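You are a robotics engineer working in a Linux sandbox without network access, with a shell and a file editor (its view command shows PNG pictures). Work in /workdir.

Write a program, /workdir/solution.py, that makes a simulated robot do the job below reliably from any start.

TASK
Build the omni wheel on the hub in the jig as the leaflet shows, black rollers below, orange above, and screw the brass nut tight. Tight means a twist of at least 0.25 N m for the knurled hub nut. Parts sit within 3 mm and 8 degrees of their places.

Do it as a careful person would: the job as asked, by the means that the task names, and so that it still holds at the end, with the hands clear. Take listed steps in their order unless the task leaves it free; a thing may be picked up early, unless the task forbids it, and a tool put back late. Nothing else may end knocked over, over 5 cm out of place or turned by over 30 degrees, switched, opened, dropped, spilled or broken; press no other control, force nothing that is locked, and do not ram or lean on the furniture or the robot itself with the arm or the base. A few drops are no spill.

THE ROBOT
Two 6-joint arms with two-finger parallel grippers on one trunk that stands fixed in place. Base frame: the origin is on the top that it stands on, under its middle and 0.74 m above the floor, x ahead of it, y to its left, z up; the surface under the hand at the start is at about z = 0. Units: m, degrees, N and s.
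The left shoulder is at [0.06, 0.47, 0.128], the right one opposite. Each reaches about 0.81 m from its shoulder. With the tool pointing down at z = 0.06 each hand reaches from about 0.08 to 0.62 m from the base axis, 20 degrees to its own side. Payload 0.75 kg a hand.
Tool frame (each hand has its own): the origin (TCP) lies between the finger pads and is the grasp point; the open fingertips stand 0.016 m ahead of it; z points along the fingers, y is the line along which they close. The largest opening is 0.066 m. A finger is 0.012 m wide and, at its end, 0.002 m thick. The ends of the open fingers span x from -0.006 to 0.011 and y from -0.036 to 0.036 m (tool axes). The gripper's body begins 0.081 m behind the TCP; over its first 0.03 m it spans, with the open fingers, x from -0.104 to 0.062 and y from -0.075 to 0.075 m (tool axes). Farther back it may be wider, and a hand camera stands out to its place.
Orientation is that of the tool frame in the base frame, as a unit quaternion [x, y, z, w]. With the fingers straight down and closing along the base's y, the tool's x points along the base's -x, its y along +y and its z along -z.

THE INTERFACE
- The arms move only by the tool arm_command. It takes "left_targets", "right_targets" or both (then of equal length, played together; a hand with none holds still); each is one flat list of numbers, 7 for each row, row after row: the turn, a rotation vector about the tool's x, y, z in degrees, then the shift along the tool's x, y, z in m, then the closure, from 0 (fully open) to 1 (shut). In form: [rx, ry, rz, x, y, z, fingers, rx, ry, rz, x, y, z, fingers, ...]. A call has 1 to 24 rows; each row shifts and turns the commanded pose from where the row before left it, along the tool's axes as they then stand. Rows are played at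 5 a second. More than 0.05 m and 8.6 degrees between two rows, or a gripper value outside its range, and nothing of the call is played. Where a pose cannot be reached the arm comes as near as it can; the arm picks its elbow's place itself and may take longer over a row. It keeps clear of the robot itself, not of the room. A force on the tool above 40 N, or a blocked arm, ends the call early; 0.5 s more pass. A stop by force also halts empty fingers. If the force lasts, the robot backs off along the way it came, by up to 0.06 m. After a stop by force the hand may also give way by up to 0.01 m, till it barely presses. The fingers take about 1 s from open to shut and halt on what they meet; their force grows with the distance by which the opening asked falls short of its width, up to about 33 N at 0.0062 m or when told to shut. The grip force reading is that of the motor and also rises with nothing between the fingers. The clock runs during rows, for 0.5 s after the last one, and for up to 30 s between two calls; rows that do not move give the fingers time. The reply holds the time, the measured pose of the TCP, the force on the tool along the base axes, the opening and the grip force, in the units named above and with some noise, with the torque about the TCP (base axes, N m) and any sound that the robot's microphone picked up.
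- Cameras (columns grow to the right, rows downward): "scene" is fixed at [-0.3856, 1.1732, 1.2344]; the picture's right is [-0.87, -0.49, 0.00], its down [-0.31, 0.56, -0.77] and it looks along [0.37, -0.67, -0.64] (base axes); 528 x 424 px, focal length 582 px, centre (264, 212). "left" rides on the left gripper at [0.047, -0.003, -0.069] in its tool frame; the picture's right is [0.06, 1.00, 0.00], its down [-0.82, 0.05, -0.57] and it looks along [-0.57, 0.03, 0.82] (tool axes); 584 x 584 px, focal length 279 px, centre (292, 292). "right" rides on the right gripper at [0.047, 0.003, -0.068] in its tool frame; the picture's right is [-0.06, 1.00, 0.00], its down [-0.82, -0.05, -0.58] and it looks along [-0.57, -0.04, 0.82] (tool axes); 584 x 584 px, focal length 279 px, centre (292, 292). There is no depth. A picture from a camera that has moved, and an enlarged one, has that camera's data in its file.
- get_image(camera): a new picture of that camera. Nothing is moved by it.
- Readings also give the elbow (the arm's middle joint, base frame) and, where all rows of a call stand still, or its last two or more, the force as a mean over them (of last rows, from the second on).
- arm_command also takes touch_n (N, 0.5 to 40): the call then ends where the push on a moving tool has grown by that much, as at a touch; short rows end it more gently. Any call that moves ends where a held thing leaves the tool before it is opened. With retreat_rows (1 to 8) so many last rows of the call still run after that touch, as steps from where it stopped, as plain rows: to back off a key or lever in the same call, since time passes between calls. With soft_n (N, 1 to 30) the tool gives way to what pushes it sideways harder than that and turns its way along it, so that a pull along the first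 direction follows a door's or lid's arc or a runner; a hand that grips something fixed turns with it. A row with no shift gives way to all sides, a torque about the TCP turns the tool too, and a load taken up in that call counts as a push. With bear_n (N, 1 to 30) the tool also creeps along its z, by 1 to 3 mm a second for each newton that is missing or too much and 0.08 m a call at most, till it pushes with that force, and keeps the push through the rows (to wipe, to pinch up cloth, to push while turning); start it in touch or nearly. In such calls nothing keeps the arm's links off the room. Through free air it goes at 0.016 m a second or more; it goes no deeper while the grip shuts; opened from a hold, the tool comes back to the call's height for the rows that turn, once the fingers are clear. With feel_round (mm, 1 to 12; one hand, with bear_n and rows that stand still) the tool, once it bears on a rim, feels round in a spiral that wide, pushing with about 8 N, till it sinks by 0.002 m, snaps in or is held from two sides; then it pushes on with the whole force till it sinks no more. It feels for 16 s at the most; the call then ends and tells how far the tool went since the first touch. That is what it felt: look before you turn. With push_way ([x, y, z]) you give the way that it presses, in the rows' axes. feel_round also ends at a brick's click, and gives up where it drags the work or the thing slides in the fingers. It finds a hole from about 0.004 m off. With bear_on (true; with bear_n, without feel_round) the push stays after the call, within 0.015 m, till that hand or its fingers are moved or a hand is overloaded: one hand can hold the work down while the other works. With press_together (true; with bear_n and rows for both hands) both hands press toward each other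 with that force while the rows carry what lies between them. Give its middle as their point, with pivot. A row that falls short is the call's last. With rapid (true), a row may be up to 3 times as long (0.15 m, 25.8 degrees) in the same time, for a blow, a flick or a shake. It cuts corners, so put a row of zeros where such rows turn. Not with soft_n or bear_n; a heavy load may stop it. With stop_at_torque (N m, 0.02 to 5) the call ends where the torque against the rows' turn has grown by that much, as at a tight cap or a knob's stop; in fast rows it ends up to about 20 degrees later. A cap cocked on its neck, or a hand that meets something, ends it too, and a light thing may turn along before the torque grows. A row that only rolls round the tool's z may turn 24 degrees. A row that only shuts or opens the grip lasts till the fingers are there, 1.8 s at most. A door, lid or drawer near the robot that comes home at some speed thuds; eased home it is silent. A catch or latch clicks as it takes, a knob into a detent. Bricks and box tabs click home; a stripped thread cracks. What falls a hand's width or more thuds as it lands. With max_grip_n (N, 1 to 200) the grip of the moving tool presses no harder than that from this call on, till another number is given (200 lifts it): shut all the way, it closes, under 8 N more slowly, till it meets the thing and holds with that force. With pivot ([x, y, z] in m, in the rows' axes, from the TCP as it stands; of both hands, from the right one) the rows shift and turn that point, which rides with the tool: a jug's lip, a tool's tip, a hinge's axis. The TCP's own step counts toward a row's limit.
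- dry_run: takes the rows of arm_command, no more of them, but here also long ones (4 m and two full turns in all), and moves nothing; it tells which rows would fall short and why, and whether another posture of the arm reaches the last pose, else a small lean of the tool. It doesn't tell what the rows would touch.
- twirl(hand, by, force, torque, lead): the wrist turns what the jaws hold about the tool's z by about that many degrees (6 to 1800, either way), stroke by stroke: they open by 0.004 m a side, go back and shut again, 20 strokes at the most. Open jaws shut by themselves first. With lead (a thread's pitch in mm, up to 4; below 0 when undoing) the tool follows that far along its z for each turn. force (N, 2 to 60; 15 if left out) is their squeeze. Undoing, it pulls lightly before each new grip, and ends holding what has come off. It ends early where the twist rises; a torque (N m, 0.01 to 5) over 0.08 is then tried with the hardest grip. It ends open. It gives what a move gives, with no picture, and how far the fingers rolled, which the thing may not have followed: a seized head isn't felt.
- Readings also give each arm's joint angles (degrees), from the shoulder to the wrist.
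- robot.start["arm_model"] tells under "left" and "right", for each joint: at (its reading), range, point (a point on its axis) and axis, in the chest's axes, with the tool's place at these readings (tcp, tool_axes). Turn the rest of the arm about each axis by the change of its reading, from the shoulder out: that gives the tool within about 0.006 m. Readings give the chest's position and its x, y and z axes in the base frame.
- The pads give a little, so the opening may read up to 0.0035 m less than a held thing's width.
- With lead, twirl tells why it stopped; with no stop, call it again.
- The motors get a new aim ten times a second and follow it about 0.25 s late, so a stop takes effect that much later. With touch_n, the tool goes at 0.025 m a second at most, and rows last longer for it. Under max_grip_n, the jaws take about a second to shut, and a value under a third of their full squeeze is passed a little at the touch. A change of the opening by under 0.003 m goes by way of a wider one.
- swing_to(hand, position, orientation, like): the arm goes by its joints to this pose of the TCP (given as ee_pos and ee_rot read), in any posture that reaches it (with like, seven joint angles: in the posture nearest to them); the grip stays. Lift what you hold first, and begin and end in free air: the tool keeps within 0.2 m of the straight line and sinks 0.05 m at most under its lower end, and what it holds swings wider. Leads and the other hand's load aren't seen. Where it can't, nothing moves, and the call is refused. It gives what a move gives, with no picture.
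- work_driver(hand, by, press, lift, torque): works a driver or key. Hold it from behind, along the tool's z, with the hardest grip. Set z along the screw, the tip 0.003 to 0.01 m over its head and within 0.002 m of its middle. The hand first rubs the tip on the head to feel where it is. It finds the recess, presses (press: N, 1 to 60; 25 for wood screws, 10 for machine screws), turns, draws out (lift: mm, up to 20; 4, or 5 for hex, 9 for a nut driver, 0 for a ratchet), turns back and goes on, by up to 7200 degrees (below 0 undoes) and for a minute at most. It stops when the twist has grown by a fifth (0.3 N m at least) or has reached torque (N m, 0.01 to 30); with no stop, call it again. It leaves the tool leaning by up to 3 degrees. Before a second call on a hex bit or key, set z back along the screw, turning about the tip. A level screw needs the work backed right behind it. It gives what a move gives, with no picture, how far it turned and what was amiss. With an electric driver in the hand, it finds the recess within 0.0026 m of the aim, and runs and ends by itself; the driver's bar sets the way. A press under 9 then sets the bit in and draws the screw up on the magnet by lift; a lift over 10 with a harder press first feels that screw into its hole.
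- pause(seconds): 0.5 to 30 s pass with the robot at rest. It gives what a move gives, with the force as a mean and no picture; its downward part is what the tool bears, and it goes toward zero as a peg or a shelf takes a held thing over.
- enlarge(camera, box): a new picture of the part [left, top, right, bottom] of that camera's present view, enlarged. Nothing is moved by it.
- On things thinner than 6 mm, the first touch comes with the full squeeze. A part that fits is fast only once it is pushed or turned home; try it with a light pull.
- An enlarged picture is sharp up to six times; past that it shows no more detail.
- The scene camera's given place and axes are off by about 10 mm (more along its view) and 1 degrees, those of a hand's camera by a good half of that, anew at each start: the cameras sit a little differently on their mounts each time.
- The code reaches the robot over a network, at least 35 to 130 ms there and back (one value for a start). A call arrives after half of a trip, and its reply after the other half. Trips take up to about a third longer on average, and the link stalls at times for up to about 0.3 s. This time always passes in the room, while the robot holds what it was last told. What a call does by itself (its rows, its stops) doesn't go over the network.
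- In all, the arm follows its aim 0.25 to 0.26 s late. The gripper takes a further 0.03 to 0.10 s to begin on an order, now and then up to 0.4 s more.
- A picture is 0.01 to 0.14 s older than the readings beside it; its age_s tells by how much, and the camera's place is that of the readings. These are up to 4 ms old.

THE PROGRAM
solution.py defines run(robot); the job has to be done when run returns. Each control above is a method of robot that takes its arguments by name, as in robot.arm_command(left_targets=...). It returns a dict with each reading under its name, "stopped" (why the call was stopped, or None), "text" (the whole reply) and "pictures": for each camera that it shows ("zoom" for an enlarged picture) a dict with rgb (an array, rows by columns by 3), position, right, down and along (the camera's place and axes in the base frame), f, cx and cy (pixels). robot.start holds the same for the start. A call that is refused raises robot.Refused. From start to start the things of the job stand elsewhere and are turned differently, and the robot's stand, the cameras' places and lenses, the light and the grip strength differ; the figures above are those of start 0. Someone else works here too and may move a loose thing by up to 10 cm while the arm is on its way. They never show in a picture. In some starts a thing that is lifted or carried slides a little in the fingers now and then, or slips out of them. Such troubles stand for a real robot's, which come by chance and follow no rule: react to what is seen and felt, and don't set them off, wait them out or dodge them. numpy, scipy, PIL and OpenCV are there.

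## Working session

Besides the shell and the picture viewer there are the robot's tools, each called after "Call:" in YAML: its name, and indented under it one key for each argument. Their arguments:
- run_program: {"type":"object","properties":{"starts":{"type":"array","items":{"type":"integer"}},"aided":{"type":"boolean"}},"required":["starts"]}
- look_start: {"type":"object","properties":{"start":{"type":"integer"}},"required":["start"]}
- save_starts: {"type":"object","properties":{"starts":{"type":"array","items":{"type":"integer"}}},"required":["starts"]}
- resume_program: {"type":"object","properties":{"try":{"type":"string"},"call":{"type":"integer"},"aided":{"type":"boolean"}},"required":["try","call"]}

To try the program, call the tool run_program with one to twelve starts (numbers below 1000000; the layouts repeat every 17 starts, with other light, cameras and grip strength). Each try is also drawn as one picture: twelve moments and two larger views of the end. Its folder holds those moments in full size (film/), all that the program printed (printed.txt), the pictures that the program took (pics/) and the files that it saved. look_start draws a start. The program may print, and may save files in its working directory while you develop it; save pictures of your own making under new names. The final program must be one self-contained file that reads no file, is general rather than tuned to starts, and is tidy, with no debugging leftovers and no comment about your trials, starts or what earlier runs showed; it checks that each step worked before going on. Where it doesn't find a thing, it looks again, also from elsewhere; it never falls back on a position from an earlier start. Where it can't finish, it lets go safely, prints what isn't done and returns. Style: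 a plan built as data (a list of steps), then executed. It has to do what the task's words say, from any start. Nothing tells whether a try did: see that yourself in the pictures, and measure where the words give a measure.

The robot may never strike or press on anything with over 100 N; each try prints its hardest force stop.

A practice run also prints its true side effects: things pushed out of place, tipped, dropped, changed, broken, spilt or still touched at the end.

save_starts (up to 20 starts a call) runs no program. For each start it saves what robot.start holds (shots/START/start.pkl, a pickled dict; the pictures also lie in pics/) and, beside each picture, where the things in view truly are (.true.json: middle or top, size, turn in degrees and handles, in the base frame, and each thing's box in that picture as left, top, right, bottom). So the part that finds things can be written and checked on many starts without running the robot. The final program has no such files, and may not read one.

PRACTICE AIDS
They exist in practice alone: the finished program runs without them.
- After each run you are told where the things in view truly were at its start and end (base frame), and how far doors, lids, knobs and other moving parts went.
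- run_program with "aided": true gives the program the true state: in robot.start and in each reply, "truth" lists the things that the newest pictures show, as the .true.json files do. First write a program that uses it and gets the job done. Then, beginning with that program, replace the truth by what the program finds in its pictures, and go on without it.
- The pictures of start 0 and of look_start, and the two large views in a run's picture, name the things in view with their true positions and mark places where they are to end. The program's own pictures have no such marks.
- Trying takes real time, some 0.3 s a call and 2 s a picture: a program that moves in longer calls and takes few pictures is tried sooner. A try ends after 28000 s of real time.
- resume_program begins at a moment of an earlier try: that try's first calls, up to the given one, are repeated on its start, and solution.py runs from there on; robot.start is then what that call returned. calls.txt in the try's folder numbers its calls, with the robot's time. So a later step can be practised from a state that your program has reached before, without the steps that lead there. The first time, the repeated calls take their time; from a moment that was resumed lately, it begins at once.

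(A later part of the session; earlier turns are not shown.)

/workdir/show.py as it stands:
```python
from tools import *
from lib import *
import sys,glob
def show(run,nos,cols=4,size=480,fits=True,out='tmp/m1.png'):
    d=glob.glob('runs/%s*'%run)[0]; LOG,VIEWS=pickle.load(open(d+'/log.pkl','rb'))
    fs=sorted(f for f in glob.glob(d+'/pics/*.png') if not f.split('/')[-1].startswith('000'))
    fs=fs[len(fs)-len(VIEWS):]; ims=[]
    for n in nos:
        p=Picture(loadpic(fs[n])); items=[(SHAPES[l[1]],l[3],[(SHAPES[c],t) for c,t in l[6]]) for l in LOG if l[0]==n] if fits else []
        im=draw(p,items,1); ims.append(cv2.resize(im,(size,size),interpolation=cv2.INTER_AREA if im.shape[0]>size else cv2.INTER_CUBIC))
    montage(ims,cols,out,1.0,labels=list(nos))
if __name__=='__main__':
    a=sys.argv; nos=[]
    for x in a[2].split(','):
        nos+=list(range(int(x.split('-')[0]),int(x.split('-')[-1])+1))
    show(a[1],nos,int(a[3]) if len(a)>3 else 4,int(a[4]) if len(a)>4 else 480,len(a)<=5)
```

```bash
cd /workdir; cat src/j_steps.py
```

```text
# ---------------------------------------------------------------- the steps

# Views of the table, about each shoulder: radius, lean of the fingers, and headings (outward is positive).
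SURVEY = ((0.16, 0, (0, -85)), (0.27, 10, (-75, -10)), (0.40, 15, (-8, -38, -72)))
SURVEY_HEIGHT = 0.24
# Views of the hub: distance, lean and roll.
HUB_VIEWS = ((0.17, 12, -80), (0.17, 22, 80), (0.2, 32, 0))
# A roller's way into its pocket: shift toward its low end and height over its seat (mm), and tilt.
ROCKING = ((-1, 21, 9), (-1, 13.5, 9), (3.5, 12.5, 9), (3.5, 6, 9), (0.3, 4, 0), (0, -0.5, 0))
# Heights of a part's underside on its way down the hub.
OVER_STUD, ON_THREAD, OVER_HEX, ON_HEX = STUD_TOP + 9 * MM, STUD_TOP - 6 * MM, HEX_TOP + 6 * MM, HEX_TOP - 9 * MM
# The nut: degrees and descent of one stroke, and the twists (N m) at which it counts as snug and as tight.
STROKE, STROKE_SINK = 300, 2.3 * MM
SNUG, TIGHT, TIGHT_ENOUGH = 0.2, 0.55, 0.38


def held_spread(kind):
    return spread(4, 0.7, 3, 0.1, 8, 2) if kind in ROLLERS else spread(4, 4, 5, 6, 6, 3)


def at_height(seat, z):
    return shift(z=z - seat[2, 3]) @ seat


class Builder:
    def __init__(self, robot):
        self.robot = robot
        self.arms = [Arm(robot, side) for side in ("left", "right")]
        self.world = None

    # ---- looking

    def view(self, arm, around=None):
        """A picture from the hand's camera, enlarged round some points if they are given."""
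        if around is None:
            return View(self.robot.get_image(camera=arm.side)["pictures"][arm.side], arm)
        pixels = arm.lens.pixels(apply(inv(arm.tool @ arm.mount), around))
        half = min(np.ptp(pixels, axis=0).max() / 2, arm.lens.size.min() / 2)
        middle = np.clip((pixels.min(0) + pixels.max(0)) / 2, half, arm.lens.size - half)
        box = [int(v) for v in (*(middle - half), *(middle + half))]
        return View(self.robot.enlarge(camera=arm.side, box=box)["pictures"]["zoom"], arm)

    def look(self, arm):
        view = self.view(arm).mask_fingers()
        self.world.note(view)
        return view

    def sight_fingers(self, arm):
        """Find the fingertips in the hand's camera, half open and open."""
        sightings = []
        for opening in (25 * MM, FULL_OPENING):
            arm.grip(opening)
            view = self.view(arm, apply(arm.tool, millimetres([(0, 55, 0), (0, -55, 0)])))
            sightings.append((view, "fingers", fit_fingers(view, min(opening, 65.8 * MM))))
        sightings.sort(key=lambda sighting: -sighting[2].score)
        arm.mount = inv(sightings[0][2].T)
        return sightings[:1] + [sighting for sighting in sightings[1:] if sighting[2].score > 0.85]

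    def sweep(self, arm, places):
        """Views from those of some places, given as to `Arm.outward`, that an arm reaches."""
        views = []
        for place in places:
            q = arm.solve(arm.outward(*place))
            if arm.chain.slack(q) > 2:
                arm.swing(q)
                views.append(self.view(arm).mask_fingers())
        arm.swing(arm.parked)
        return views

    def hub_places(self, arm, hub):
        for distance, lean, roll in HUB_VIEWS:
            lean += 8 * (arm.distance(hub) > 0.53)
            out, _, up = turn(EY, lean) @ (distance * EZ)
            yield arm.facing(hub), arm.distance(hub) - out, 0.03 + up, lean, roll

    def survey(self):
        """Look over the table with both hands, calibrate the arms on what they see, and map it."""
        for arm in self.arms:
            arm.swing(arm.parked)
        views, sightings = [], [sighting for arm in self.arms for sighting in self.sight_fingers(arm)]
        for turned in (0, 14, 7):
            for arm in self.arms:
                more = self.sweep(arm, [(arm.sign * (azimuth + turned), radius, SURVEY_HEIGHT, lean)
                                        for radius, lean, azimuths in SURVEY for azimuth in azimuths])
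                views += more
                sightings += sight(more, PLATES, rough=True)
            calibrate(self.arms, sightings, np.eye(4))
            jigs = sight(views, ["jig"])
            if jigs:
                break
        else:
            raise Trouble("the jig is not to be seen")
        view, _, fit = max(jigs, key=lambda sighting: sighting[2].score)
        hub = upright(view.camera @ fit.T)
        close = [view for arm in self.arms for view in self.sweep(arm, self.hub_places(arm, hub[:3, 3]))]
        sightings += sight(close, PLATES) + [turned_like(sighting, hub) for sighting in jigs + sight(close, ["jig"])]
        self.world = World(calibrate(self.arms, sightings, hub), views + close, self.arms)

    def look_from(self, arm, place):
        """A wide view from a place, or None if the arm cannot get there."""
        try:
            self.travel(arm, arm.outward(*place))
            arm.grip(FULL_OPENING)
        except Trouble:
            return None
        return self.look(arm)

    def nearest_arms(self):
        return sorted(self.arms, key=lambda arm: norm(arm.tool[:3, 3] - self.world.hub[:3, 3]))

    def over_wheel(self, arm, turned=0):
        hub = self.world.hub[:3, 3]
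        return arm.facing(hub) + turned, arm.distance(hub) - 0.06, 0.2, 22

    def search(self, kind, near, turned):
        """Look over the table until all parts of a kind are found, beginning near a point."""
        places = [(arm, self.over_wheel(arm, turned / 2)) for arm in self.arms]
        places += [(arm, (arm.sign * azimuth + turned, radius + 0.03, 0.2, lean))
                   for arm in self.arms for radius, lean, azimuths in SURVEY for azimuth in azimuths]
        for arm, place in sorted(places, key=lambda item: norm((item[0].outward(*item[1])[:3, 3] - near)[:2])):
            if self.world.missing(kind) <= 0:
                return
            self.look_from(arm, place)

    # ---- moving

    def travel(self, arm, T, load=None):
        """Bring a tool to a pose through free air, with the other arm out of the way."""
        other, = (one for one in self.arms if one is not arm)
        self.park(other)
        self.swing(arm, arm.solve(T), load)

    def park(self, arm):
        if np.abs(arm.q - arm.parked).max() > 0.1:
            self.swing(arm, arm.parked)

    def swing(self, arm, q, load=None):
        if arm.chain.slack(q) < 1:
            raise Trouble("the %s arm cannot reach the pose" % arm.side)
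        for stop in route(self.world, arm, q, arm.opening, load):
            arm.swing(stop)

    def stand_clear(self):
        for arm in self.arms if self.world else ():
            self.park(arm)

    # ---- taking and putting down

    def pick(self, job):
        """Take a loose part, looking at it again from just above."""
        arm, thing = job.arm, job.thing
        for _ in range(3):
            self.travel(arm, job.take.tool @ shift(z=-HOVER))
            arm.grip(job.take.opening)
            self.look(arm)
            if thing not in self.world.loose:
                raise Trouble("the %s part is not where it was" % thing.kind)
            take = taking(self.world, arm, thing, job.grip)
            if take is None:
                raise Trouble("the %s part cannot be taken as planned" % thing.kind)
            change, job.take = inv(job.take.tool) @ take.tool, take
            if angle_of(change) < 15 and norm(change[:3, 3]) < 15 * MM:
                break
        else:
            self.travel(arm, job.take.tool @ shift(z=-HOVER))
        arm.grip(job.take.opening)
        arm.move(job.take.tool @ shift(z=-25 * MM), job.take.tool)
        arm.grip(0.0)
        job.held = job.grip @ shift(*(inv(job.take.tool) @ arm.tool)[:3, 3] * (1, 0, 1))
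        self.check_hold(job)
        self.world.loose.remove(thing)
        arm.move(shift(z=job.take.rise) @ arm.tool, step=10 * MM)
        self.check_hold(job)

    def holds(self, job):
        return job.arm.closure == 1 and -6 * MM < job.arm.opening - HANDLING[job.thing.kind].width < 5 * MM

    def check_hold(self, job):
        if not self.holds(job):
            raise Trouble("the %s part is not in the fingers" % job.thing.kind)

    def see_held(self, job, view):
        """Measure how the part sits in the fingers; gives its shape and pose in the picture."""
        self.check_hold(job)
        kind, mount = job.thing.kind, job.arm.mount
        fit = fit_again(view, SHAPES[kind], inv(job.held @ mount), held_spread(kind), 6 * MM)
        if fit.score < 0.4:
            raise Trouble("the %s part is not seen in the fingers" % kind)
        job.held = inv(mount @ fit.T)
        return SHAPES[kind], fit.T

    def carry(self, job):
        self.travel(job.arm, shift(z=job.put.rise) @ job.put.part @ job.held, (job.thing.kind, job.held))

    def lay_down(self, job):
        """Put the held part on the table."""
        self.carry(job)
        self.see_held(job, self.view(job.arm).mask_fingers())
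        tool = job.put.part @ job.held
        job.arm.move(shift(z=15 * MM) @ tool, shift(z=-1 * MM) @ tool)
        self.let_go(job.arm, job.put.opening)
        self.world.loose.append(Thing(job.thing.kind, job.put.part))

    def let_go(self, arm, opening):
        arm.grip(opening)
        arm.move(arm.tool @ shift(z=-20 * MM), arm.tool @ shift(z=-HOVER), step=10 * MM)

    def recover(self, job):
        """After a mishap: put a held part back where it lay, or else open the fingers, and get clear."""
        arm, thing = job.arm, job.thing
        thing.failures.append((arm, job.grip))
        if self.holds(job) and thing not in self.world.loose:
            try:
                if self.world.on_wheel(arm.tool[:3, 3]):
                    arm.move(at_height(arm.tool, max(arm.tool[2, 3], 0.14)))
                job.put = job.take
                self.lay_down(job)
                self.world.loose[-1].failures = thing.failures
                return
            except Trouble as trouble:
                print("Mishap:", trouble)
        arm.grip(max(arm.opening + 6 * MM, job.take.opening))
        arm.back_off(HOVER if arm.tool[2, 3] < 0.12 else 0.0)
        self.look(arm)

    # ---- seating

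    def wheel_shift(self, view, kind, covers, pressed=False):
        """The wheel's pose as a view shows it, against its pose in the map; None if it doesn't show."""
        base = self.world.built[0] if kind in PLATES else self.world.top_plate()
        tilt = 1.5 if pressed else 0.3
        sigma = spread(2, 2, 1.5, 0.3, 0.3, 0.2) if kind in PLATES else spread(2, 2, 1.5, tilt, tilt, 1.5)
        covers = covers + self.world.covers(view, base)
        fit = fit_again(view, SHAPES[base.kind], view.local(base.T), sigma, 3 * MM, covers)
        return view.camera @ fit.T @ inv(base.T) if fit.score > 0.4 else None

    def measure(self, job, pressed=False):
        """Picture the held part over the wheel; gives its seat as this arm sees it, and its offset from there."""
        arm, kind = job.arm, job.thing.kind
        around = apply(arm.tool, millimetres([(-25, 0, 10), (50, 40, 25), (50, -40, 25)])) if kind in ROLLERS else None
        view = self.view(arm, around).mask_fingers()
        moved = self.wheel_shift(view, kind, [self.see_held(job, view)], pressed)
        if moved is None:
            raise Trouble("the wheel is not seen in its place")
        seat = moved @ job.put.part
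        return seat, (arm.tool @ inv(job.held) - seat)[:3, 3]

    def line_up(self, job, seat, z, within):
        """Bring the held part onto the hub's axis at a height; gives its seat as last seen."""
        for _ in range(3):
            job.arm.move(at_height(seat, z) @ job.held)
            seat, offset = self.measure(job)
            if norm(offset[:2]) < within:
                break
        return seat

    def rock_in(self, job, seat):
        """Poses that take a roller into its pocket one end first, so that the pocket's wall guides the other."""
        hard = self.world.obstacles(seat[:3, 3])[0]

        def way(side):
            axis = side * seat[:3, 0]
            return [pose(turn(np.cross(EZ, axis), tilt) @ seat[:3, :3], seat[:3, 3] + (ahead * axis + up * EZ) * MM)
                    @ job.held for ahead, up, tilt in ROCKING]

        def cost(poses):
            room = min(hand_gap(T, job.arm.opening, hard) for T in poses[:2]) / MM
            return min(strain(job.arm, poses), 50) + 3 * max(0, 3 - room) + 10 * poses[0][2, 2]

        return min(way(1), way(-1), key=cost)

    def seat_roller(self, job):
        self.carry(job)
        seat, offset = self.measure(job)
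        for attempt in range(6):
            if offset[2] > 8 * MM:
                job.arm.move(*self.rock_in(job, seat), step=4 * MM)
            else:
                job.arm.move(shift(z=6 * MM) @ seat @ job.held, shift(z=-0.5 * MM) @ seat @ job.held, step=3 * MM)
            seat, offset = self.measure(job, pressed=True)
            if offset[2] < (2.5 * MM if attempt < 2 else 5.5 * MM) and norm(offset[:2]) < 3 * MM:
                return
            if offset[2] > 8 * MM or norm(offset[:2]) > 5 * MM:
                job.arm.move(shift(z=25 * MM - offset[2]) @ job.arm.tool)
                seat, offset = self.measure(job)
        raise Trouble("the roller does not go into its pocket")

    def seat_plate(self, job):
        """Thread a plate over the stud, start it on the hexagon, and take it down as far as it slides freely."""
        arm = job.arm
        self.carry(job)
        seat = self.line_up(job, self.measure(job)[0], OVER_STUD, 2 * MM)
        for yaw in (0, 0, 1.5, -1.5, 0):
            seat = self.line_up(job, seat, OVER_HEX, 1.5 * MM)
            arm.move(at_height(seat, ON_HEX) @ spin(EZ, yaw) @ job.held)
            seat, offset = self.measure(job)
            if seat[2, 3] + offset[2] < ON_HEX + 4.5 * MM:
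                break
            if seat[2, 3] + offset[2] > OVER_HEX:
                seat = self.line_up(job, seat, OVER_STUD, 1.5 * MM)
        else:
            raise Trouble("the %s plate does not go onto the hub" % job.thing.kind)
        for z in np.linspace(ON_HEX, seat[2, 3], int((ON_HEX - seat[2, 3]) / (16 * MM)) + 2)[1:]:
            goal = at_height(seat, z) @ job.held
            arm.move(goal)
            if arm.tool[2, 3] > goal[2, 3] + 7 * MM:
                return

    def wound_back(self, arm, seat, grip):
        """The nut's seat, turned so that the wrist has a whole stroke ahead of it."""
        q = arm.solve(at_height(seat, STUD_TOP) @ grip)
        return seat @ spin(EZ, STROKE / 2 + arm.clockwise * np.degrees(q[5]))

    def seat_nut(self, job):
        """Set the nut on the stud and start it on the thread."""
        job.put.part = self.wound_back(job.arm, job.put.part, job.held)
        self.carry(job)
        seat = self.line_up(job, self.measure(job)[0], OVER_STUD - 3 * MM, 1.2 * MM)
        job.arm.move(at_height(seat, ON_THREAD) @ job.held)
        try:
            job.arm.roll(STROKE, STROKE_SINK, stop_at_torque=SNUG)
        except Stopped:
            job.arm.aim = job.arm.resting(job.arm.q)

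    def judge(self, view, thing):
        """Where a part lies that should be in its seat (None if it doesn't show), and whether it is in."""
        kind, seat, covers = thing.kind, thing.T, self.world.covers(view, thing)
        T = view.local(at_height(seat, ON_THREAD) if kind == "nut" else seat)
        fit = fit_again(view, SHAPES[kind], T, spread(2, 2, 2, 0.1, 0.7, 2), 3 * MM, covers)
        free = fit_again(view, SHAPES[kind], T, spread(4, 4, 8, 0.1 if kind in ROLLERS else 5, 8, 8), 8 * MM, covers)
        fit = free if free.score > fit.score + 0.03 else fit
        moved = self.wheel_shift(view, kind, [(SHAPES[kind], fit.T)])
        if fit.score < 0.55 or moved is None:
            return None, False
        T = inv(moved) @ view.camera @ fit.T
        miss = apply(inv(seat) @ T, millimetres([(22, 0, 0), (-22, 0, 0), (0, 0, 0)]))
        if kind in ROLLERS:
            return T, np.hypot(miss[:, 1], miss[:, 2]).max() < 2.6 * MM and abs(miss[2, 0]) < 3 * MM
        return T, norm(miss[2, :2]) < 3 * MM and miss[:, 2].max() < (17 * MM if kind == "nut" else 3 * MM)

    def inspect(self, arm, kind, seat):
        """Look at a part that should be in its seat. It goes on the list of the built or of the loose parts."""
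        around = seat[:3, 3] + 45 * MM * np.vstack([EX, -EX, EY, -EY]) if kind in ROLLERS else None
        T, seated = self.judge(self.view(arm, around).mask_fingers(), Thing(kind, seat))
        if seated:
            self.world.built.append(Thing(kind, T if kind == "nut" else seat))
        elif T is not None:
            self.world.loose.append(Thing(kind, T, seen_from=0.15))
        return seated

    # ---- the steps of the plan

    def carry_out(self, job):
        """Do a job; tells whether it put a part into its seat."""
        kind = job.thing.kind
        try:
            self.pick(job)
            if not job.to_seat:
                self.lay_down(job)
                return False
            (self.seat_roller if kind in ROLLERS else self.seat_plate if kind in PLATES else self.seat_nut)(job)
            self.let_go(job.arm, job.put.opening)
            return self.inspect(job.arm, kind, job.put.part)
        except Trouble as trouble:
            print("Mishap:", trouble)
            self.recover(job)
            return False

    def make_room(self, kind, seat, before):
        """Move away the parts of a kind that the parts `before`, once built in, would put out of the hand's reach."""
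        world = self.world
        wheel = [Thing(other, world.hub @ place) for other, place in before]

        def hemmed_in(thing):
            return norm(thing.place[:2] - world.hub[:2, 3]) < 0.2 and not any(
                taking(world, arm, thing, grip, 25 - cost, wheel)
                for arm in self.arms for cost, grip in HANDLING[kind].grips)

        for attempt in range(8):
            if attempt < 3:
                self.search(kind, world.hub[:3, 3], 12 * (attempt % 3 - 1))
            things = list(filter(hemmed_in, world.of_kind(kind)))
            options = things and seat_options(world, self.arms, kind, world.hub @ seat, wheel)
            job = options and relay_job(world, self.arms, things, options, wheel)
            if not job:
                return
            self.carry_out(job)

    def install(self, kind, seat):
        """Get a part of a kind into its seat, by way of another place on the table if need be."""
        world, last_seen = self.world, self.world.hub[:3, 3]
        for attempt in range(10):
            if attempt or not world.of_kind(kind):
                self.search(kind, last_seen, 12 * (attempt % 3 - 1))
            options = seat_options(world, self.arms, kind, world.hub @ seat)
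            job = options and best_job(world, self.arms, world.of_kind(kind), options)
            if job:
                if self.carry_out(job):
                    return
                last_seen = job.arm.tool[:3, 3]
                continue
            world.loose = [thing for thing in world.loose if thing.kind != kind]
            arm = self.nearest_arms()[attempt % 2]
            if self.look_from(arm, self.over_wheel(arm)) and self.inspect(arm, kind, world.hub @ seat):
                return
        raise Trouble("the %s part could not be put in" % kind)

    def check_rollers(self, kind):
        """Look at all rollers of a layer before they are covered, and put back any that is out."""
        world = self.world
        doubtful = [thing for thing in world.built if thing.kind == kind]
        for arm in self.nearest_arms():
            view = doubtful and self.look_from(arm, self.over_wheel(arm))
            if view:
                view = self.view(arm, apply(world.top_plate().T, SKINS["white"] * 1.15)).mask_fingers()
                doubtful = [thing for thing in doubtful if not self.judge(view, thing)[1]]
        for thing in doubtful:
            world.built.remove(thing)
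        for thing in doubtful:
            self.search(kind, world.hub[:3, 3], 0)
            self.install(kind, inv(world.hub) @ thing.T)

    def see_nut(self, arm, seat):
        """The nut's seat as an arm sees it, and the nut's height over that."""
        nut, view = self.world.built[-1], self.view(arm).mask_fingers()
        fit = fit_again(view, SHAPES["nut"], view.local(nut.T), spread(2, 2, 3, 1, 1, 0.1), 4 * MM)
        moved = self.wheel_shift(view, "nut", [(SHAPES["nut"], fit.T)])
        if fit.score < 0.45 or moved is None:
            raise Trouble("the nut is not seen on the stud")
        seen = moved @ seat
        offset = (view.camera @ fit.T - seen)[:3, 3]
        nut.T = shift(z=offset[2]) @ seat
        return seen, offset[2]

    def stroke(self, arm, low):
        """Turn the held nut on by one stroke, and tighten it if it is `low` and snug; gives the greatest twist."""
        try:
            arm.roll(STROKE, STROKE_SINK, stop_at_torque=SNUG)
            return 0.0
        except Stopped:
            twists = [0.0]
        while low and twists[-1] < TIGHT and len(twists) < 14:
            arm.roll(1.6)
            twists.append(arm.torque[2])
        return max(twists)

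    def tighten(self, seat):
        """Screw the nut down, stroke by stroke, until it sits on the wheel and resists the twist that is asked."""
        world, grip, opening = self.world, HANDLING["nut"].grips[0][1], HANDLING["nut"].width + 12 * MM
        seat, twist_reached = world.hub @ seat, 0.0
        arm = self.nearest_arms()[0]
        seat = self.wound_back(arm, seat, grip)
        above = at_height(seat, STUD_TOP + 32 * MM) @ grip
        for _ in range(14):
            self.travel(arm, above)
            arm.grip(opening)
            seen, height = self.see_nut(arm, seat)
            if twist_reached > TIGHT_ENOUGH and height < 2.5 * MM:
                print("The nut is down and took a twist of %.2f N m." % twist_reached)
                return
            tool = shift(z=max(height, 0.5 * MM)) @ seen @ grip
            try:
                arm.move(shift(z=12 * MM) @ tool, tool)
                arm.grip(0.0)
                twist_reached = self.stroke(arm, height < 5 * MM)
            except Trouble as trouble:
                print("Mishap:", trouble)
            arm.grip(opening)
            arm.move(at_height(arm.tool, above[2, 3]), step=10 * MM)
        raise Trouble("the nut did not get tight")
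```

```bash
cd /workdir; ls runs/021_start0 runs/021_start1 runs/021_start4; grep -v '^    [mP] \|^     roll' runs/021_start1/trace.txt | cut -c1-260 | tail -70
```

```text
runs/021_start0:
pics
printed.txt
solution.py
trace.txt

runs/021_start1:
calls.txt
film
film.png
log.pkl
moves.pkl
pics
printed.txt
solution.py
trace.txt

runs/021_start4:
calls.txt
film
film.png
pics
printed.txt
solution.py
trace.txt
  HEARD call 256 [("right joints allow a turn about the tool's z of", [140.0, -200.0])]
SEAT orange right cost 21 from [  24.7 -202.4   12.1] lean 9/8 v68 call 258 t1835
  HEARD call 260 [("right joints allow a turn about the tool's z of", [40.0, -310.0])]
  HEARD call 262 [("right joints allow a turn about the tool's z of", [40.0, -310.0])]
  HEARD call 263 [("right joints allow a turn about the tool's z of", [40.0, -310.0])]
  HEARD call 264 [("right joints allow a turn about the tool's z of", [30.0, -310.0])]
Mishap: there is no clear way for the right arm
  HEARD call 267 [("right joints allow a turn about the tool's z of", [30.0, -310.0])]
  HEARD call 268 [("right joints allow a turn about the tool's z of", [30.0, -310.0])]
  HEARD call 269 [("right joints allow a turn about the tool's z of", [30.0, -310.0])]
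SEAT orange right cost 25 from [121.6  18.1  11.7] lean 20/16 v70 call 269 t1896
Mishap: there is no clear way for the right arm
  HEARD call 270 [("right joints allow a turn about the tool's z of", [30.0, -310.0])]
  HEARD call 271 [("right joints allow a turn about the tool's z of", [30.0, -310.0])]
SEAT orange right cost 27 from [  22.6 -200.6   12.2] lean 23/24 v71 call 273 t1921
  HEARD call 275 [("right joints allow a turn about the tool's z of", [240.0, -100.0])]
  HEARD call 277 [("right joints allow a turn about the tool's z of", [250.0, -90.0])]
  HEARD call 278 [("right joints allow a turn about the tool's z of", [250.0, -90.0])]
  HEARD call 279 [("right joints allow a turn about the tool's z of", [240.0, -100.0])]
Mishap: there is no clear way for the right arm
  HEARD call 282 [("right joints allow a turn about the tool's z of", [250.0, -90.0])]
  HEARD call 283 [("right joints allow a turn about the tool's z of", [250.0, -90.0])]
  HEARD call 284 [("right joints allow a turn about the tool's z of", [250.0, -100.0])]
SEAT orange right cost 31 from [  24.9 -201.2   12.2] lean 16/16 v73 call 284 t1990
  HEARD call 287 [("right joints allow a turn about the tool's z of", [50.0, -290.0])]
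  HEARD call 288 [("right joints allow a turn about the tool's z of", [50.0, -290.0])]
  HEARD call 289 [("right joints allow a turn about the tool's z of", [50.0, -300.0])]
  HEARD call 293 [("right joints allow a turn about the tool's z of", [30.0, -310.0])]
  HEARD call 295 [("right joints allow a turn about the tool's z of", [30.0, -310.0])]
  HEARD call 296 [("right joints allow a turn about the tool's z of", [30.0, -310.0])]
   judge v76 orange [ 0.2 -0.   0.5  0.1  0.1 -1.3] 0.89 0.90 0.89 OK
SEAT orange left cost 29 from [121.6  18.1  11.7] lean 20/16 v77 call 297 t2058
  HEARD call 301 [("left joints allow a turn about the tool's z of", [140.0, -200.0])]
  HEARD call 303 [("left joints allow a turn about the tool's z of", [140.0, -200.0])]
  HEARD call 304 [("left joints allow a turn about the tool's z of", [140.0, -200.0])]
  HEARD call 305 [("left joints allow a turn about the tool's z of", [140.0, -200.0])]
  HEARD call 306 [("left joints allow a turn about the tool's z of", [140.0, -200.0])]
  HEARD call 311 [("left joints allow a turn about the tool's z of", [200.0, -150.0])]
  HEARD call 313 [("left joints allow a turn about the tool's z of", [200.0, -150.0])]
  HEARD call 314 [("left joints allow a turn about the tool's z of", [200.0, -140.0])]
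   judge v80 orange [-0.7  0.1  0.7  0.   0.   0.3] 0.81 0.81 0.89 OK
  HEARD call 317 [("left joints allow a turn about the tool's z of", [170.0, -170.0])]
   judge v82 orange [-0.9 -0.2  1.7 -0.   0.  -0.2] 0.77 0.79 0.83 OK
   judge v82 orange [ 1.5 -0.2  1.   0.  -0.2  0. ] 0.67 0.67 0.84 OK
   judge v82 orange [ 1.  -1.1  0.8  0.  -0.3 -0.3] 0.70 0.72 0.84 OK
   judge v82 orange [ 0.1  1.1  1.6 -0.  -1.   1.3] 0.70 0.73 0.83 OK
   judge v82 orange [ 0.3  0.1 -0.  -0.  -0.1 -1.6] 0.81 0.81 0.83 OK
   judge v82 orange [-1.9  0.1  1.8  0.   1.   0.5] 0.77 0.81 0.83 OK
SEAT green right cost 12 from [ 365.5 -113.1   -1. ] lean 8/8 v83 call 319 t2170
  HEARD call 322 [("right joints allow a turn about the tool's z of", [60.0, -280.0])]
  HEARD call 326 [("right joints allow a turn about the tool's z of", [120.0, -220.0])]
  HEARD call 327 [("right joints allow a turn about the tool's z of", [120.0, -220.0])]
  HEARD call 328 [("right joints allow a turn about the tool's z of", [120.0, -220.0])]
  HEARD call 332 [("right joints allow a turn about the tool's z of", [90.0, -260.0])]
  HEARD call 334 [("right joints allow a turn about the tool's z of", [90.0, -260.0])]
  HEARD call 336 [("right joints allow a turn about the tool's z of", [90.0, -260.0])]
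  HEARD call 338 [("right joints allow a turn about the tool's z of", [80.0, -260.0])]
  HEARD call 339 [("right joints allow a turn about the tool's z of", [80.0, -260.0])]
  HEARD call 340 [("right joints allow a turn about the tool's z of", [80.0, -260.0])]
   judge v89 green [-0.5 -0.1 -0.2  0.   0.3  0.7] 0.85 0.86 0.80 OK
SEAT nut left cost 5 from [425.9 375.7  -1. ] lean 0/0 v90 call 341 t2298
  HEARD call 344 [("left joints allow a turn about the tool's z of", [110.0, -240.0])]
  HEARD call 350 [("left joints allow a turn about the tool's z of", [230.0, -120.0])]
  HEARD call 351 [("left joints allow a turn about the tool's z of", [230.0, -120.0])]
  HEARD call 352 [("left joints allow a turn about the tool's z of", [230.0, -120.0])]
  HEARD call 356 [("left joints allow a turn about the tool's z of", [320.0, -20.0])]
  HEARD call 358 [("left joints allow a turn about the tool's z of", [320.0, -20.0])]
  REFUSED arm_command row 1 steps farther than a row can; nothing moved None
Stopped, because row 1 steps farther than a row can; nothing moved. Not done: put in the nut (1 of 1); screw the nut tight.
real 2379 s
```

```bash
cd /workdir; grep -v '^    [mP] \|^     roll' runs/021_start3/trace.txt | cut -c1-300 | tail -40
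```

```text
  HEARD call 251 [("left joints allow a turn about the tool's z of", [150.0, -190.0])]
  HEARD call 252 [("left joints allow a turn about the tool's z of", [150.0, -190.0])]
  HEARD call 257 [("left joints allow a turn about the tool's z of", [190.0, -150.0])]
  HEARD call 259 [("left joints allow a turn about the tool's z of", [190.0, -160.0])]
  HEARD call 261 [("left joints allow a turn about the tool's z of", [190.0, -160.0])]
  HEARD call 262 [("left joints allow a turn about the tool's z of", [190.0, -160.0])]
   judge v73 orange [ 0.7  0.1  1.  -0.   0.2  0.3] 0.67 0.83 0.90 OK
  HEARD call 265 [("left joints allow a turn about the tool's z of", [170.0, -170.0])]
   judge v75 orange [-1.2  0.9  3.   0.1 -1.7  0.6] 0.74 0.78 0.80 NOT-IN
   judge v75 orange [ 1.2 -0.1  1.1  0.3 -0.6 -0.4] 0.78 0.82 0.80 OK
   judge v75 orange [ 0.  -0.7  1.   0.2 -0.4  0.2] 0.85 0.90 0.79 OK
   judge v75 orange [ 0.8  0.2  0.4  0.1 -0.1  1.8] 0.77 0.77 0.80 OK
   judge v75 orange [-1.1 -1.3  1.3 -0.3  0.2  1.1] 0.68 0.70 0.80 OK
   judge v75 orange [-1.  -0.3  2.5 -0.2  1.   0.7] 0.33 0.78 0.81 NOT-IN
  HEARD call 270 [("right joints allow a turn about the tool's z of", [170.0, -170.0])]
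   judge v77 orange [-1.7 -1.8  2.   0.1  0.5  0.9] 0.69 0.71 0.85 NOT-IN
   judge v77 orange [ 1.1 -0.7  0.7 -0.  -0.2 -0.3] 0.52 0.80 0.84 OK
  search orange v78-93 missing 1
  search orange v94-108 missing 1
   judge v110 orange [-1.3  1.3  3.8  0.1 -1.7  0.8] 0.81 0.84 0.80 NOT-IN
SEAT orange left cost -34 from [294.2 145.3  77.7] lean 2/0 v111 call 354 t2151
  HEARD call 356 [("left joints allow a turn about the tool's z of", [260.0, -80.0])]
  HEARD call 358 [("left joints allow a turn about the tool's z of", [260.0, -80.0])]
  HEARD call 359 [("left joints allow a turn about the tool's z of", [260.0, -80.0])]
  HEARD call 360 [("left joints allow a turn about the tool's z of", [260.0, -80.0])]
  HEARD call 363 [("left joints allow a turn about the tool's z of", [260.0, -80.0])]
  HEARD call 365 [("left joints allow a turn about the tool's z of", [260.0, -80.0])]
  HEARD call 367 [("left joints allow a turn about the tool's z of", [260.0, -80.0])]
  HEARD call 369 [("left joints allow a turn about the tool's z of", [260.0, -80.0])]
  HEARD call 370 [("left joints allow a turn about the tool's z of", [260.0, -80.0])]
   judge v116 orange [-0.1 -0.5  1.4  0.   0.3  0.3] 0.82 0.83 0.88 OK
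SEAT green right cost 13 from [ 584.4 -128.    -0.7] lean 8/8 v117 call 371 t2276
  HEARD call 374 [("right joints allow a turn about the tool's z of", [40.0, -300.0])]
  HEARD call 378 [("right joints allow a turn about the tool's z of", [330.0, -10.0])]
  HEARD call 379 [("right joints allow a turn about the tool's z of", [330.0, -10.0])]
  HEARD call 380 [("right joints allow a turn about the tool's z of", [330.0, -10.0])]
  REFUSED swing_to it found no way there; nothing moved [59.55613432118439, 44.25940402300587, 0.0, 32.503157750289084, 6.750535775414435, 95.40024987788897, 153.62311413579064]
  REFUSED arm_command row 1 steps farther than a row can; nothing moved None
Stopped, because row 1 steps farther than a row can; nothing moved. Not done: put in the green plate (1 of 1); put in the nut (1 of 1); screw the nut tight.
real 2334 s
```

```bash
cd /workdir; cat runs/021_start0/printed.txt | head; cat runs/021_start4/printed.txt | head; grep -h REFUSED runs/*/trace.txt runs/*/printed.txt | cut -c1-220; tail -60 runs/020_start0/solution.py | cut -c1-220; cat t31.py; cat t30.py
```

```text
  REFUSED arm_command row 1 steps farther than a row can; nothing moved None
  REFUSED swing_to it found no way there; nothing moved [53.4236954098063, 54.28929447590962, 0.0, 25.56316015951239, 16.762449264478313, 80.70149860809249, 146.710070780151]
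  REFUSED swing_to it found no way there; nothing moved [59.55613432118439, 44.25940402300587, 0.0, 32.503157750289084, 6.750535775414435, 95.40024987788897, 153.62311413579064]
  REFUSED arm_command row 1 steps farther than a row can; nothing moved None
def move(self,*poses,**k):
    start=self.tool; _move(self,*poses,**k); MOVES.append((self.side,start,poses[-1],self.tool,self.q.copy(),self.closure,self.opening))
Arm.move=move
CALLS=[0]
class Counting:
    def __init__(s,r): s.r=r; s.start=r.start; s.Refused=r.Refused
    def __getattr__(s,n):
        f=getattr(s.r,n)
        def g(**k): CALLS[0]+=1; return f(**k)
        return g
def dump(): pickle.dump((LOG,VIEWS),open('log.pkl','wb')); pickle.dump(MOVES,open('moves.pkl','wb'))
_run=run
def run(robot):
    try: _run(Counting(robot))
    finally: dump(); print('real %.0f s'%(time.time()-T0))
START=pickle.loads(zlib.decompress(base64.b64decode('eJzt1XtwleWdAGCSEESKtVXHwcsqtW7LioTcuFn0i7Djh0S0aLUtmI0hHHLCQk5ITiSoKDJSRI/Wyue6qKtW2q5UZLTdWi/oYVu6212tVyheqaKuCu5427qW0brfuYVglN0/OtP943mGSd7vvb+/9/2FZYOvu3HooLyl0aj

def resumed(robot,nbuilt):
    r=Counting(robot); r.start=START; b=Builder(r); load_state(b,STATES[start_key(r)])
    reply=robot.pause(seconds=0.5)
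    for a in b.arms: a.take(reply); a.aim=a.resting(a.q)
    b.world.built+=[Thing(k,b.world.hub@s) for k,s in WHEEL[:nbuilt] if k in PLATES]
    return b
def rd(arm): r=arm.reply; return 'F %s Tz %.2f q6 %.0f lag %.1f'%(np.array(r[arm.side+'_contact_force']),r[arm.side+'_torque'][2],np.degrees(arm.q[5]),np.degrees(arm.aim[5]-arm.q[5]))
def run(robot):
  try:
    b=resumed(robot,15); w=b.world; arm=b.arms[0]; arm.closure=1.0
    nut=w.of_kind('nut')[0]; w.loose=[t for t in w.loose if t.kind in ROLLERS]
    grip=HANDLING['nut'].grips[0][1]; seat=w.hub@WHEEL[-1][1]
    way=np.sign(arm.chain.forward(arm.q)[2][5]@arm.tool[:3,2]); print('way',way,np.degrees(arm.q))
    tool=seat@grip; tool=tool@spin(EZ,-150-way*np.degrees(arm.solve(tool)[5])); seat=tool@inv(grip)
    job=Job(0,nut,arm,grip,None,Stance(0,seat,tool,54*MM))
    arm.swing(arm.solve(shift(z=37*MM)@tool))
    s=b.line_up(job,22*MM)
    for h in (14,11,8,5):
        arm.move(shift(z=h*MM)@s@job.grip); b.measure(job); print(h,rd(arm))
    for n in range(7):
        stop=False
        for part in range(3):
            goal=arm.solve(shift(z=-0.7*MM)@arm.tool,arm.q)-arm.q; goal[5]=way*np.radians(100)
            try: arm.play([arm.aim+goal],stop_at_torque=0.2)
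            except Stopped as e: print(e); stop=True
            print(n,part,rd(arm),(arm.tool[:3,3]-s[:3,3])/MM); b.measure(job)
            if stop: break
        if stop:
            for k in range(12):
                arm.play([arm.aim+way*np.radians([0,0,0,0,0,1.5])]); print('   t',rd(arm))
                if abs(arm.reply['left_torque'][2])>0.6: break
        arm.grip(54*MM); print('open',rd(arm)); arm.move(arm.tool@shift(z=-25*MM))
        arm.swing(arm.solve(shift(z=30*MM)@tool))
        v=b.view(arm).mask_fingers()
        guess=shift(z=max(0,9-2.2*n)*MM)@seat
        f=fit_again(v,SHAPES['nut'],v.local(guess),spread(2,2,5,2,2,0.1),5*MM)
        s=b.wheel_shift(v,'nut',[(SHAPES['nut'],f.T)])@seat; T=v.camera@f.T
        print('nut',(T[:3,3]-s[:3,3])/MM,'%.2f'%f.score,angle_of(inv(s)@T))
        if stop: break
        at=shift(z=T[2,3]-s[2,3])@s@grip
        arm.move(shift(z=12*MM)@at,at); arm.grip(0); job.grip=inv(T)@arm.tool; print('shut',rd(arm),untwist(job.grip)[:3]/MM)
    arm.swing(arm.solve(shift(z=0.1)@tool))
  finally: dump()
from t30 import *
import zlib
def builder(run):
    d=glob.glob('runs/%s*'%run)[0]; k=int(d.split('start')[1]); 
    st=pickle.load(open('shots/%d/start.pkl'%k,'rb'))
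    class R: start=st
    b=Builder(R)
    key='k%d'%(int(np.abs(np.array(st['pictures']['scene']['position'])*(1e4,1e7,1e10)).sum())%10**9)
    f=(glob.glob(d+'/*.state')+['states/%s.state'%key])[0]
    dd,loose,built,cal=pickle.loads(zlib.decompress(open(f,'rb').read()))
    b.world=w=World.__new__(World); vars(w).update(dd); w.loose=[Thing(**t) for t in loose]; w.built=[Thing(**t) for t in built]
    for a,c in zip(b.arms,cal): a.offsets,a.mount,a.base=c
    return b
if __name__=='__main__':
    M=pickle.load(open('runs/019_start3/moves.pkl','rb'))
    for k,m in enumerate(M):
        if abs(m[3][0,3]-0.56)<0.06 and abs(m[3][1,3]+0.15)<0.06 or (abs(m[3][0,3]-0.15)<0.06 and abs(m[3][1,3])<0.06 and k>40): print(k,m[0],m[2][:3,3]*1000,m[3][:3,3]*1000,np.degrees(m[4]).round(),m[5],m[6])
from show import *
class A: pass
class Run:
    def __init__(s,name):
        s.d=glob.glob('runs/%s*'%name)[0]; s.LOG,s.VIEWS=pickle.load(open(s.d+'/log.pkl','rb'))
        s.fs=sorted(f for f in glob.glob(s.d+'/pics/*.png') if not f.split('/')[-1].startswith('000'))
    def pic(s,n):
        p=Picture(loadpic(s.fs[n])); p.arm=A(); p.arm.mount=s.VIEWS[n][2]; p.opening=s.VIEWS[n][1]; p.camera=s.VIEWS[n][3]; return View.mask_fingers(p)
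    def fits(s,n): return [(l[1],l[2],l[3],l[4],[(SHAPES[c],t) for c,t in l[6]]) for l in s.LOG if l[0]==n]
    def im(s,n,up=1): return draw(s.pic(n),[(SHAPES[f[0]],f[2],f[4]) for f in s.fits(n)],up)
if __name__=='__main__':
    ims=[]
    for name,n in (('019_start1',40),('019_start2',37),('019_start1',48),('019_start0',76),('019_start0',77),('019_start0',79)):
        r=Run(name); print(len(r.fs),len(r.VIEWS)); ims.append(cv2.resize(r.im(n),(584,584)))
    montage(ims,3,'tmp/m1.png')
```

```bash
cd /workdir; grep -v 'HEARD.*joints allow' runs/021_start1/trace.txt | cut -c1-200 | head -120; tail -5 runs/021_start1/calls.txt | cut -c1-300
```

```text
survey 2s [273.4  37.5   0. ] [1, 1, 1, 6, 6, 1] [ 0.  -1.2 -0.3] [-0.   1.2  0.2]
RELAY orange left cost -29 from [196.2  42.1  11.4] lean 25/24 v0 call 2 t18
RELAY orange left cost 18 from [120.7  19.5  11.6] lean 12/0 v2 call 14 t271
Mishap: there is no clear way for the left arm
SEAT blue left cost 5 from [229.4 199.8  -0.2] lean 8/8 v4 call 26 t303
    m v5 (-3.4 1.3 90.9) 2.5deg s0.76/0.66 Fz-4 [ 0.1  0.3 -0.2  0.2  2.7 -0.1]
    m v6 (-1.1 -0.9 79.0) 0.5deg s0.74/0.64 Fz-5 [ 0.1  0.2 -0.3  0.2  2.7 -0.1]
    m v7 (-0.2 -2.0 56.5) 0.5deg s0.77/0.52 Fz1 [ 0.   0.2 -0.2  0.2  2.9 -0.1]
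    m v8 (-1.0 -0.1 58.0) 0.4deg s0.75/0.46 Fz-3 [ 0.1  0.2 -0.2  0.2  2.8 -0.1]
    m v9 (-0.4 0.6 44.5) 0.2deg s0.73/0.80 Fz2 [ 0.1  0.2 -0.2  0.2  2.7 -0.1]
   judge v10 blue [-0.3 -0.3  0.2 -0.1 -0.2 -0.1] 0.83 0.83 0.73 OK
SEAT black left cost 2 from [259.7 425.5  19.2] lean 1/0 v11 call 50 t808
    m v12 (-1.6 1.1 33.4) 0.2deg s0.81/0.77 Fz-1 [-1.6 -0.1  0.9  0.  -0.1  0.4]
    P v13 (-0.5 0.1 0.2) 1.4deg s0.70/0.82 Fz-1 [-1.4 -0.1  0.7  0.   0.8  0.1]
   judge v14 black [-0.6 -0.2  0.2  0.  -0.1  0.5] 0.78 0.67 0.84 OK
SEAT black left cost 2 from [208.2 519.7  12.6] lean 4/0 v15 call 64 t858
    m v16 (0.1 -2.1 32.7) 0.5deg s0.86/0.78 Fz-2 [-1.2 -0.   1.1 -0.  -0.2 -0.1]
    P v17 (0.2 0.9 1.6) 3.6deg s0.75/0.72 Fz0 [-0.8 -0.   1.1  0.  -3.5  0.3]
   judge v18 black [-0.2  0.4  0.3 -0.   0.1  0. ] 0.77 0.77 0.85 OK
SEAT black left cost 1 from [386.7  82.9  11.5] lean 1/0 v19 call 77 t913
    m v20 (-1.9 -0.6 33.1) 0.2deg s0.83/0.77 Fz4 [ 0.8  0.   1.7  0.  -0.1  0.1]
    P v21 (-0.4 0.0 0.6) 1.4deg s0.72/0.77 Fz2 [ 0.6 -0.1  2.2 -0.  -0.3  0.2]
   judge v22 black [ 0.1  0.2  0.3 -0.  -0.  -0.2] 0.75 0.75 0.85 OK
SEAT black left cost 3 from [428.3 460.9  11.7] lean 2/0 v23 call 94 t993
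    m v24 (-2.1 1.2 33.5) 0.3deg s0.84/0.71 Fz4 [-1.  -0.   1.3  0.  -0.2  0.1]
    P v25 (-0.6 -0.1 -0.7) 2.2deg s0.66/0.78 Fz1 [-0.7 -0.1  1.   0.   1.   0.5]
   judge v26 black [-0.9  0.5  0.8 -0.   0.1 -0. ] 0.76 0.76 0.83 OK
SEAT black left cost 4 from [414.7 227.5  12.8] lean 1/0 v27 call 111 t1088
    m v28 (0.7 -3.2 32.8) 0.5deg s0.82/0.74 Fz-2 [-1.   0.1  1.9 -0.  -0.  -0.1]
    P v29 (-0.4 -0.1 -0.0) 1.4deg s0.67/0.80 Fz0 [-0.6  0.   1.3 -0.   1.1 -0. ]
   judge v30 black [-0.7 -0.4  0.2  0.  -0.  -0.2] 0.73 0.73 0.83 OK
SEAT black left cost 34 from [119.9 336.1  10.4] lean 19/25 v31 call 126 t1173
    m v32 (2.7 -1.2 34.0) 1.3deg s0.90/0.75 Fz5 [-0.8 -0.   0.3 -0.2  0.1  0.5]
    P v33 (-0.7 -0.4 0.7) 0.8deg s0.84/0.69 Fz1 [-0.9 -0.   0.5 -0.1  0.1  0.2]
   judge v34 black [0.6 0.1 2.  0.  0.1 0.7] 0.74 0.75 0.80 OK
   judge v36 black [-1.1 -0.   2.1 -0.3  0.   0.2] 0.64 0.57 0.82 OK
   judge v36 black [-0.3  0.4  0.3  0.2 -0.3  0.4] 0.76 0.78 0.81 OK
   judge v36 black [ 0.7  0.1 -0.2 -0.1 -0.3  0.5] 0.93 0.93 0.81 OK
   judge v36 black [-0.1 -0.7 -1.  -0.3 -0.4  1.4] 0.77 0.80 0.81 OK
   judge v36 black [-0.2  1.2 -1.4  0.2 -0.7 -1.2] 0.63 0.70 0.81 OK
   judge v36 black [0.1 0.1 0.6 0.1 0.2 0.3] 0.77 0.79 0.82 OK
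SEAT white right cost 7 from [ 157.  -138.2    0.5] lean 8/8 v37 call 147 t1308
  HEARD call 156 [('stopped (right hand)', 'the held thing left the tool; the commanded pose is now the measured one')]
Mishap: the right arm was stopped: stopped (right hand): the held thing left the tool; the commanded pose is now the measured one
  search white v39-40 missing 0
SEAT white right cost 4 from [171.6 -96.8   0.7] lean 8/8 v41 call 165 t1398
    m v42 (2.0 -4.1 79.8) 0.8deg s0.78/0.82 Fz-9 [ 0.4  0.  -0.2 -0.2  0.3 -0.4]
    m v43 (-0.2 0.6 61.2) 0.6deg s0.78/0.77 Fz1 [ 0.4 -0.  -0.2 -0.2  0.2 -0.4]
    m v44 (0.3 -1.0 41.8) 0.7deg s0.79/0.72 Fz-2 [ 0.4 -0.  -0.2 -0.2  0.3 -0.4]
    m v45 (0.0 -0.2 28.9) 0.4deg s0.81/0.76 Fz-3 [ 0.5 -0.  -0.2 -0.2  0.1 -0.4]
   judge v46 white [-0.2  0.2  0.6  0.2 -0.1  0.2] 0.85 0.86 0.76 OK
SEAT orange left cost 3 from [132.3  97.9  12.5] lean 0/0 v47 call 187 t1495
    m v48 (-0.8 -2.4 31.5) 0.8deg s0.87/0.81 Fz-2 [-0.1 -0.   0.6  0.  -0.8  0.2]
    P v49 (-0.8 1.0 3.6) 1.2deg s0.75/0.85 Fz8 [-0.3 -0.   0.9 -0.  -1.3  0.3]
    P v50 (-1.1 -0.2 0.6) 0.3deg s0.69/0.83 Fz4 [-0.3 -0.1  1.  -0.  -1.4  0.2]
   judge v51 orange [-1.4  0.4  1.6  0.   1.3  0.3] 0.82 0.86 0.87 OK
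SEAT orange right cost 1 from [ 403.4 -387.2   11.6] lean 0/0 v52 call 204 t1571
    m v53 (0.3 0.4 32.9) 1.4deg s0.81/0.84 Fz1 [-1.1  0.   0.2 -0.  -0.7 -0.5]
    P v54 (0.6 0.1 0.9) 0.4deg s0.76/0.86 Fz2 [-1.1  0.   0.3 -0.  -0.9 -0.6]
   judge v55 orange [0.5 0.1 0.8 0.1 0.2 0. ] 0.87 0.87 0.89 OK
SEAT orange right cost 3 from [ 433.6 -265.5   14.2] lean 1/0 v56 call 219 t1649
    m v57 (2.5 2.4 33.5) 1.0deg s0.85/0.88 Fz-1 [-1.2 -0.  -0.5 -0.  -0.7 -0.3]
    P v58 (0.5 -0.9 4.0) 1.8deg s0.76/0.90 Fz7 [-1.3 -0.  -0.5  0.  -1.1 -0.4]
    P v59 (0.5 -0.6 2.4) 4.9deg s0.61/0.89 Fz7 [-2.   0.  -0.9 -0.   3.5 -0.5]
   judge v60 orange [ 0.  -0.2  1.   0.1  0.4 -0.6] 0.89 0.90 0.89 OK
SEAT orange right cost 2 from [  24.7 -202.4   12.1] lean 1/0 v61 call 237 t1748
Mishap: there is no clear way for the right arm
SEAT orange right cost 3 from [ 235.  -469.2   12.5] lean 1/0 v62 call 240 t1757
    m v63 (-4.0 0.9 31.0) 0.7deg s0.84/0.82 Fz-3 [-0.  -0.  -2.9 -0.  -0.8 -0.4]
    P v64 (-0.3 0.2 2.0) 3.9deg s0.74/0.88 Fz7 [ 0.6 -0.1 -2.8  0.  -4.7 -0.1]
   judge v65 orange [-0.5 -0.3  1.  -0.1  0.2 -0.4] 0.79 0.79 0.89 OK
SEAT orange right cost 9 from [  24.7 -202.4   12.1] lean 9/8 v66 call 252 t1811
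Mishap: there is no clear way for the right arm
SEAT orange right cost 15 from [  24.7 -202.4   12.1] lean 17/16 v67 call 255 t1823
Mishap: there is no clear way for the right arm
SEAT orange right cost 21 from [  24.7 -202.4   12.1] lean 9/8 v68 call 258 t1835
Mishap: there is no clear way for the right arm
SEAT orange right cost 25 from [121.6  18.1  11.7] lean 20/16 v70 call 269 t1896
Mishap: there is no clear way for the right arm
SEAT orange right cost 27 from [  22.6 -200.6   12.2] lean 23/24 v71 call 273 t1921
Mishap: there is no clear way for the right arm
SEAT orange right cost 31 from [  24.9 -201.2   12.2] lean 16/16 v73 call 284 t1990
    m v74 (5.6 1.6 33.9) 2.9deg s0.73/0.87 Fz-4 [ 1.8  0.  -0.3  0.1  1.5 -0.2]
    P v75 (0.1 0.1 0.7) 1.3deg s0.85/0.91 Fz2 [ 1.8  0.1 -0.3  0.1  2.2 -0.5]
   judge v76 orange [ 0.2 -0.   0.5  0.1  0.1 -1.3] 0.89 0.90 0.89 OK
SEAT orange left cost 29 from [121.6  18.1  11.7] lean 20/16 v77 call 297 t2058
    m v78 (1.8 2.0 31.9) 3.0deg s0.84/0.81 Fz4 [-0.7  0.1  0.6  0.1 -0.1 -0.3]
    P v79 (-0.9 0.1 1.1) 1.7deg s0.82/0.85 Fz-0 [-0.5  0.1  0.8  0.1 -1.5 -0.3]
   judge v80 orange [-0.7  0.1  0.7  0.   0.   0.3] 0.81 0.81 0.89 OK
   judge v82 orange [-0.9 -0.2  1.7 -0.   0.  -0.2] 0.77 0.79 0.83 OK
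   judge v82 orange [ 1.5 -0.2  1.   0.  -0.2  0. ] 0.67 0.67 0.84 OK
   judge v82 orange [ 1.  -1.1  0.8  0.  -0.3 -0.3] 0.70 0.72 0.84 OK
   judge v82 orange [ 0.1  1.1  1.6 -0.  -1.   1.3] 0.70 0.73 0.83 OK
   judge v82 orange [ 0.3  0.1 -0.  -0.  -0.1 -1.6] 0.81 0.81 0.83 OK
   judge v82 orange [-1.9  0.1  1.8  0.   1.   0.5] 0.77 0.81 0.83 OK
SEAT green right cost 12 from [ 365.5 -113.1   -1. ] lean 8/8 v83 call 319 t2170
    m v85 (-4.6 0.3 49.6) 0.9deg s0.73/0.43 Fz-6 [ 0.4 -0.1 -0.4 -0.2 -0.4 -0. ]
    m v86 (0.3 -0.7 34.2) 0.3deg s0.77/0.71 Fz1 [ 0.4 -0.2 -0.4 -0.3 -0.4 -0. ]
    m v87 (0.2 -0.2 17.0) 0.3deg s0.83/0.85 Fz0 [ 0.4 -0.1 -0.3 -0.3 -0.4 -0. ]
    m v88 (-0.4 0.3 5.3) 2.7deg s0.84/0.86 Fz3 [ 0.9  0.1 -0.7  0.6 -2.8  0.3]
   judge v89 green [-0.5 -0.1 -0.2  0.   0.3  0.7] 0.85 0.86 0.80 OK
SEAT nut left cost 5 from [425.9 375.7  -1. ] lean 0/0 v90 call 341 t2298
    m v92 (-2.9 2.5 37.9) 1.7deg s0.80/0.83 Fz-5 [ 0.7  0.  -1.3 -0.3  1.1 -0. ]
    m v93 (0.5 -0.5 19.6) 0.4deg s0.73/0.85 Fz-3 [ 0.6  0.1 -0.9 -0.1  0.9  0. ]
  REFUSED arm_command row 1 steps farther than a row can; nothing moved None
     roll 300 q6 150 T -0.03 [-2.9, 4.0, -1.4] 0.0405
Stopped, because row 1 steps farther than a row can; nothing moved. Not done: put in the nut (1 of 1); screw the nut tight.
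real 2379 s
356 959.2 s arm_command
357 960.0 s get_image
358 963.4 s arm_command
359 966.0 s swing_to
360 969.5 s swing_to
```

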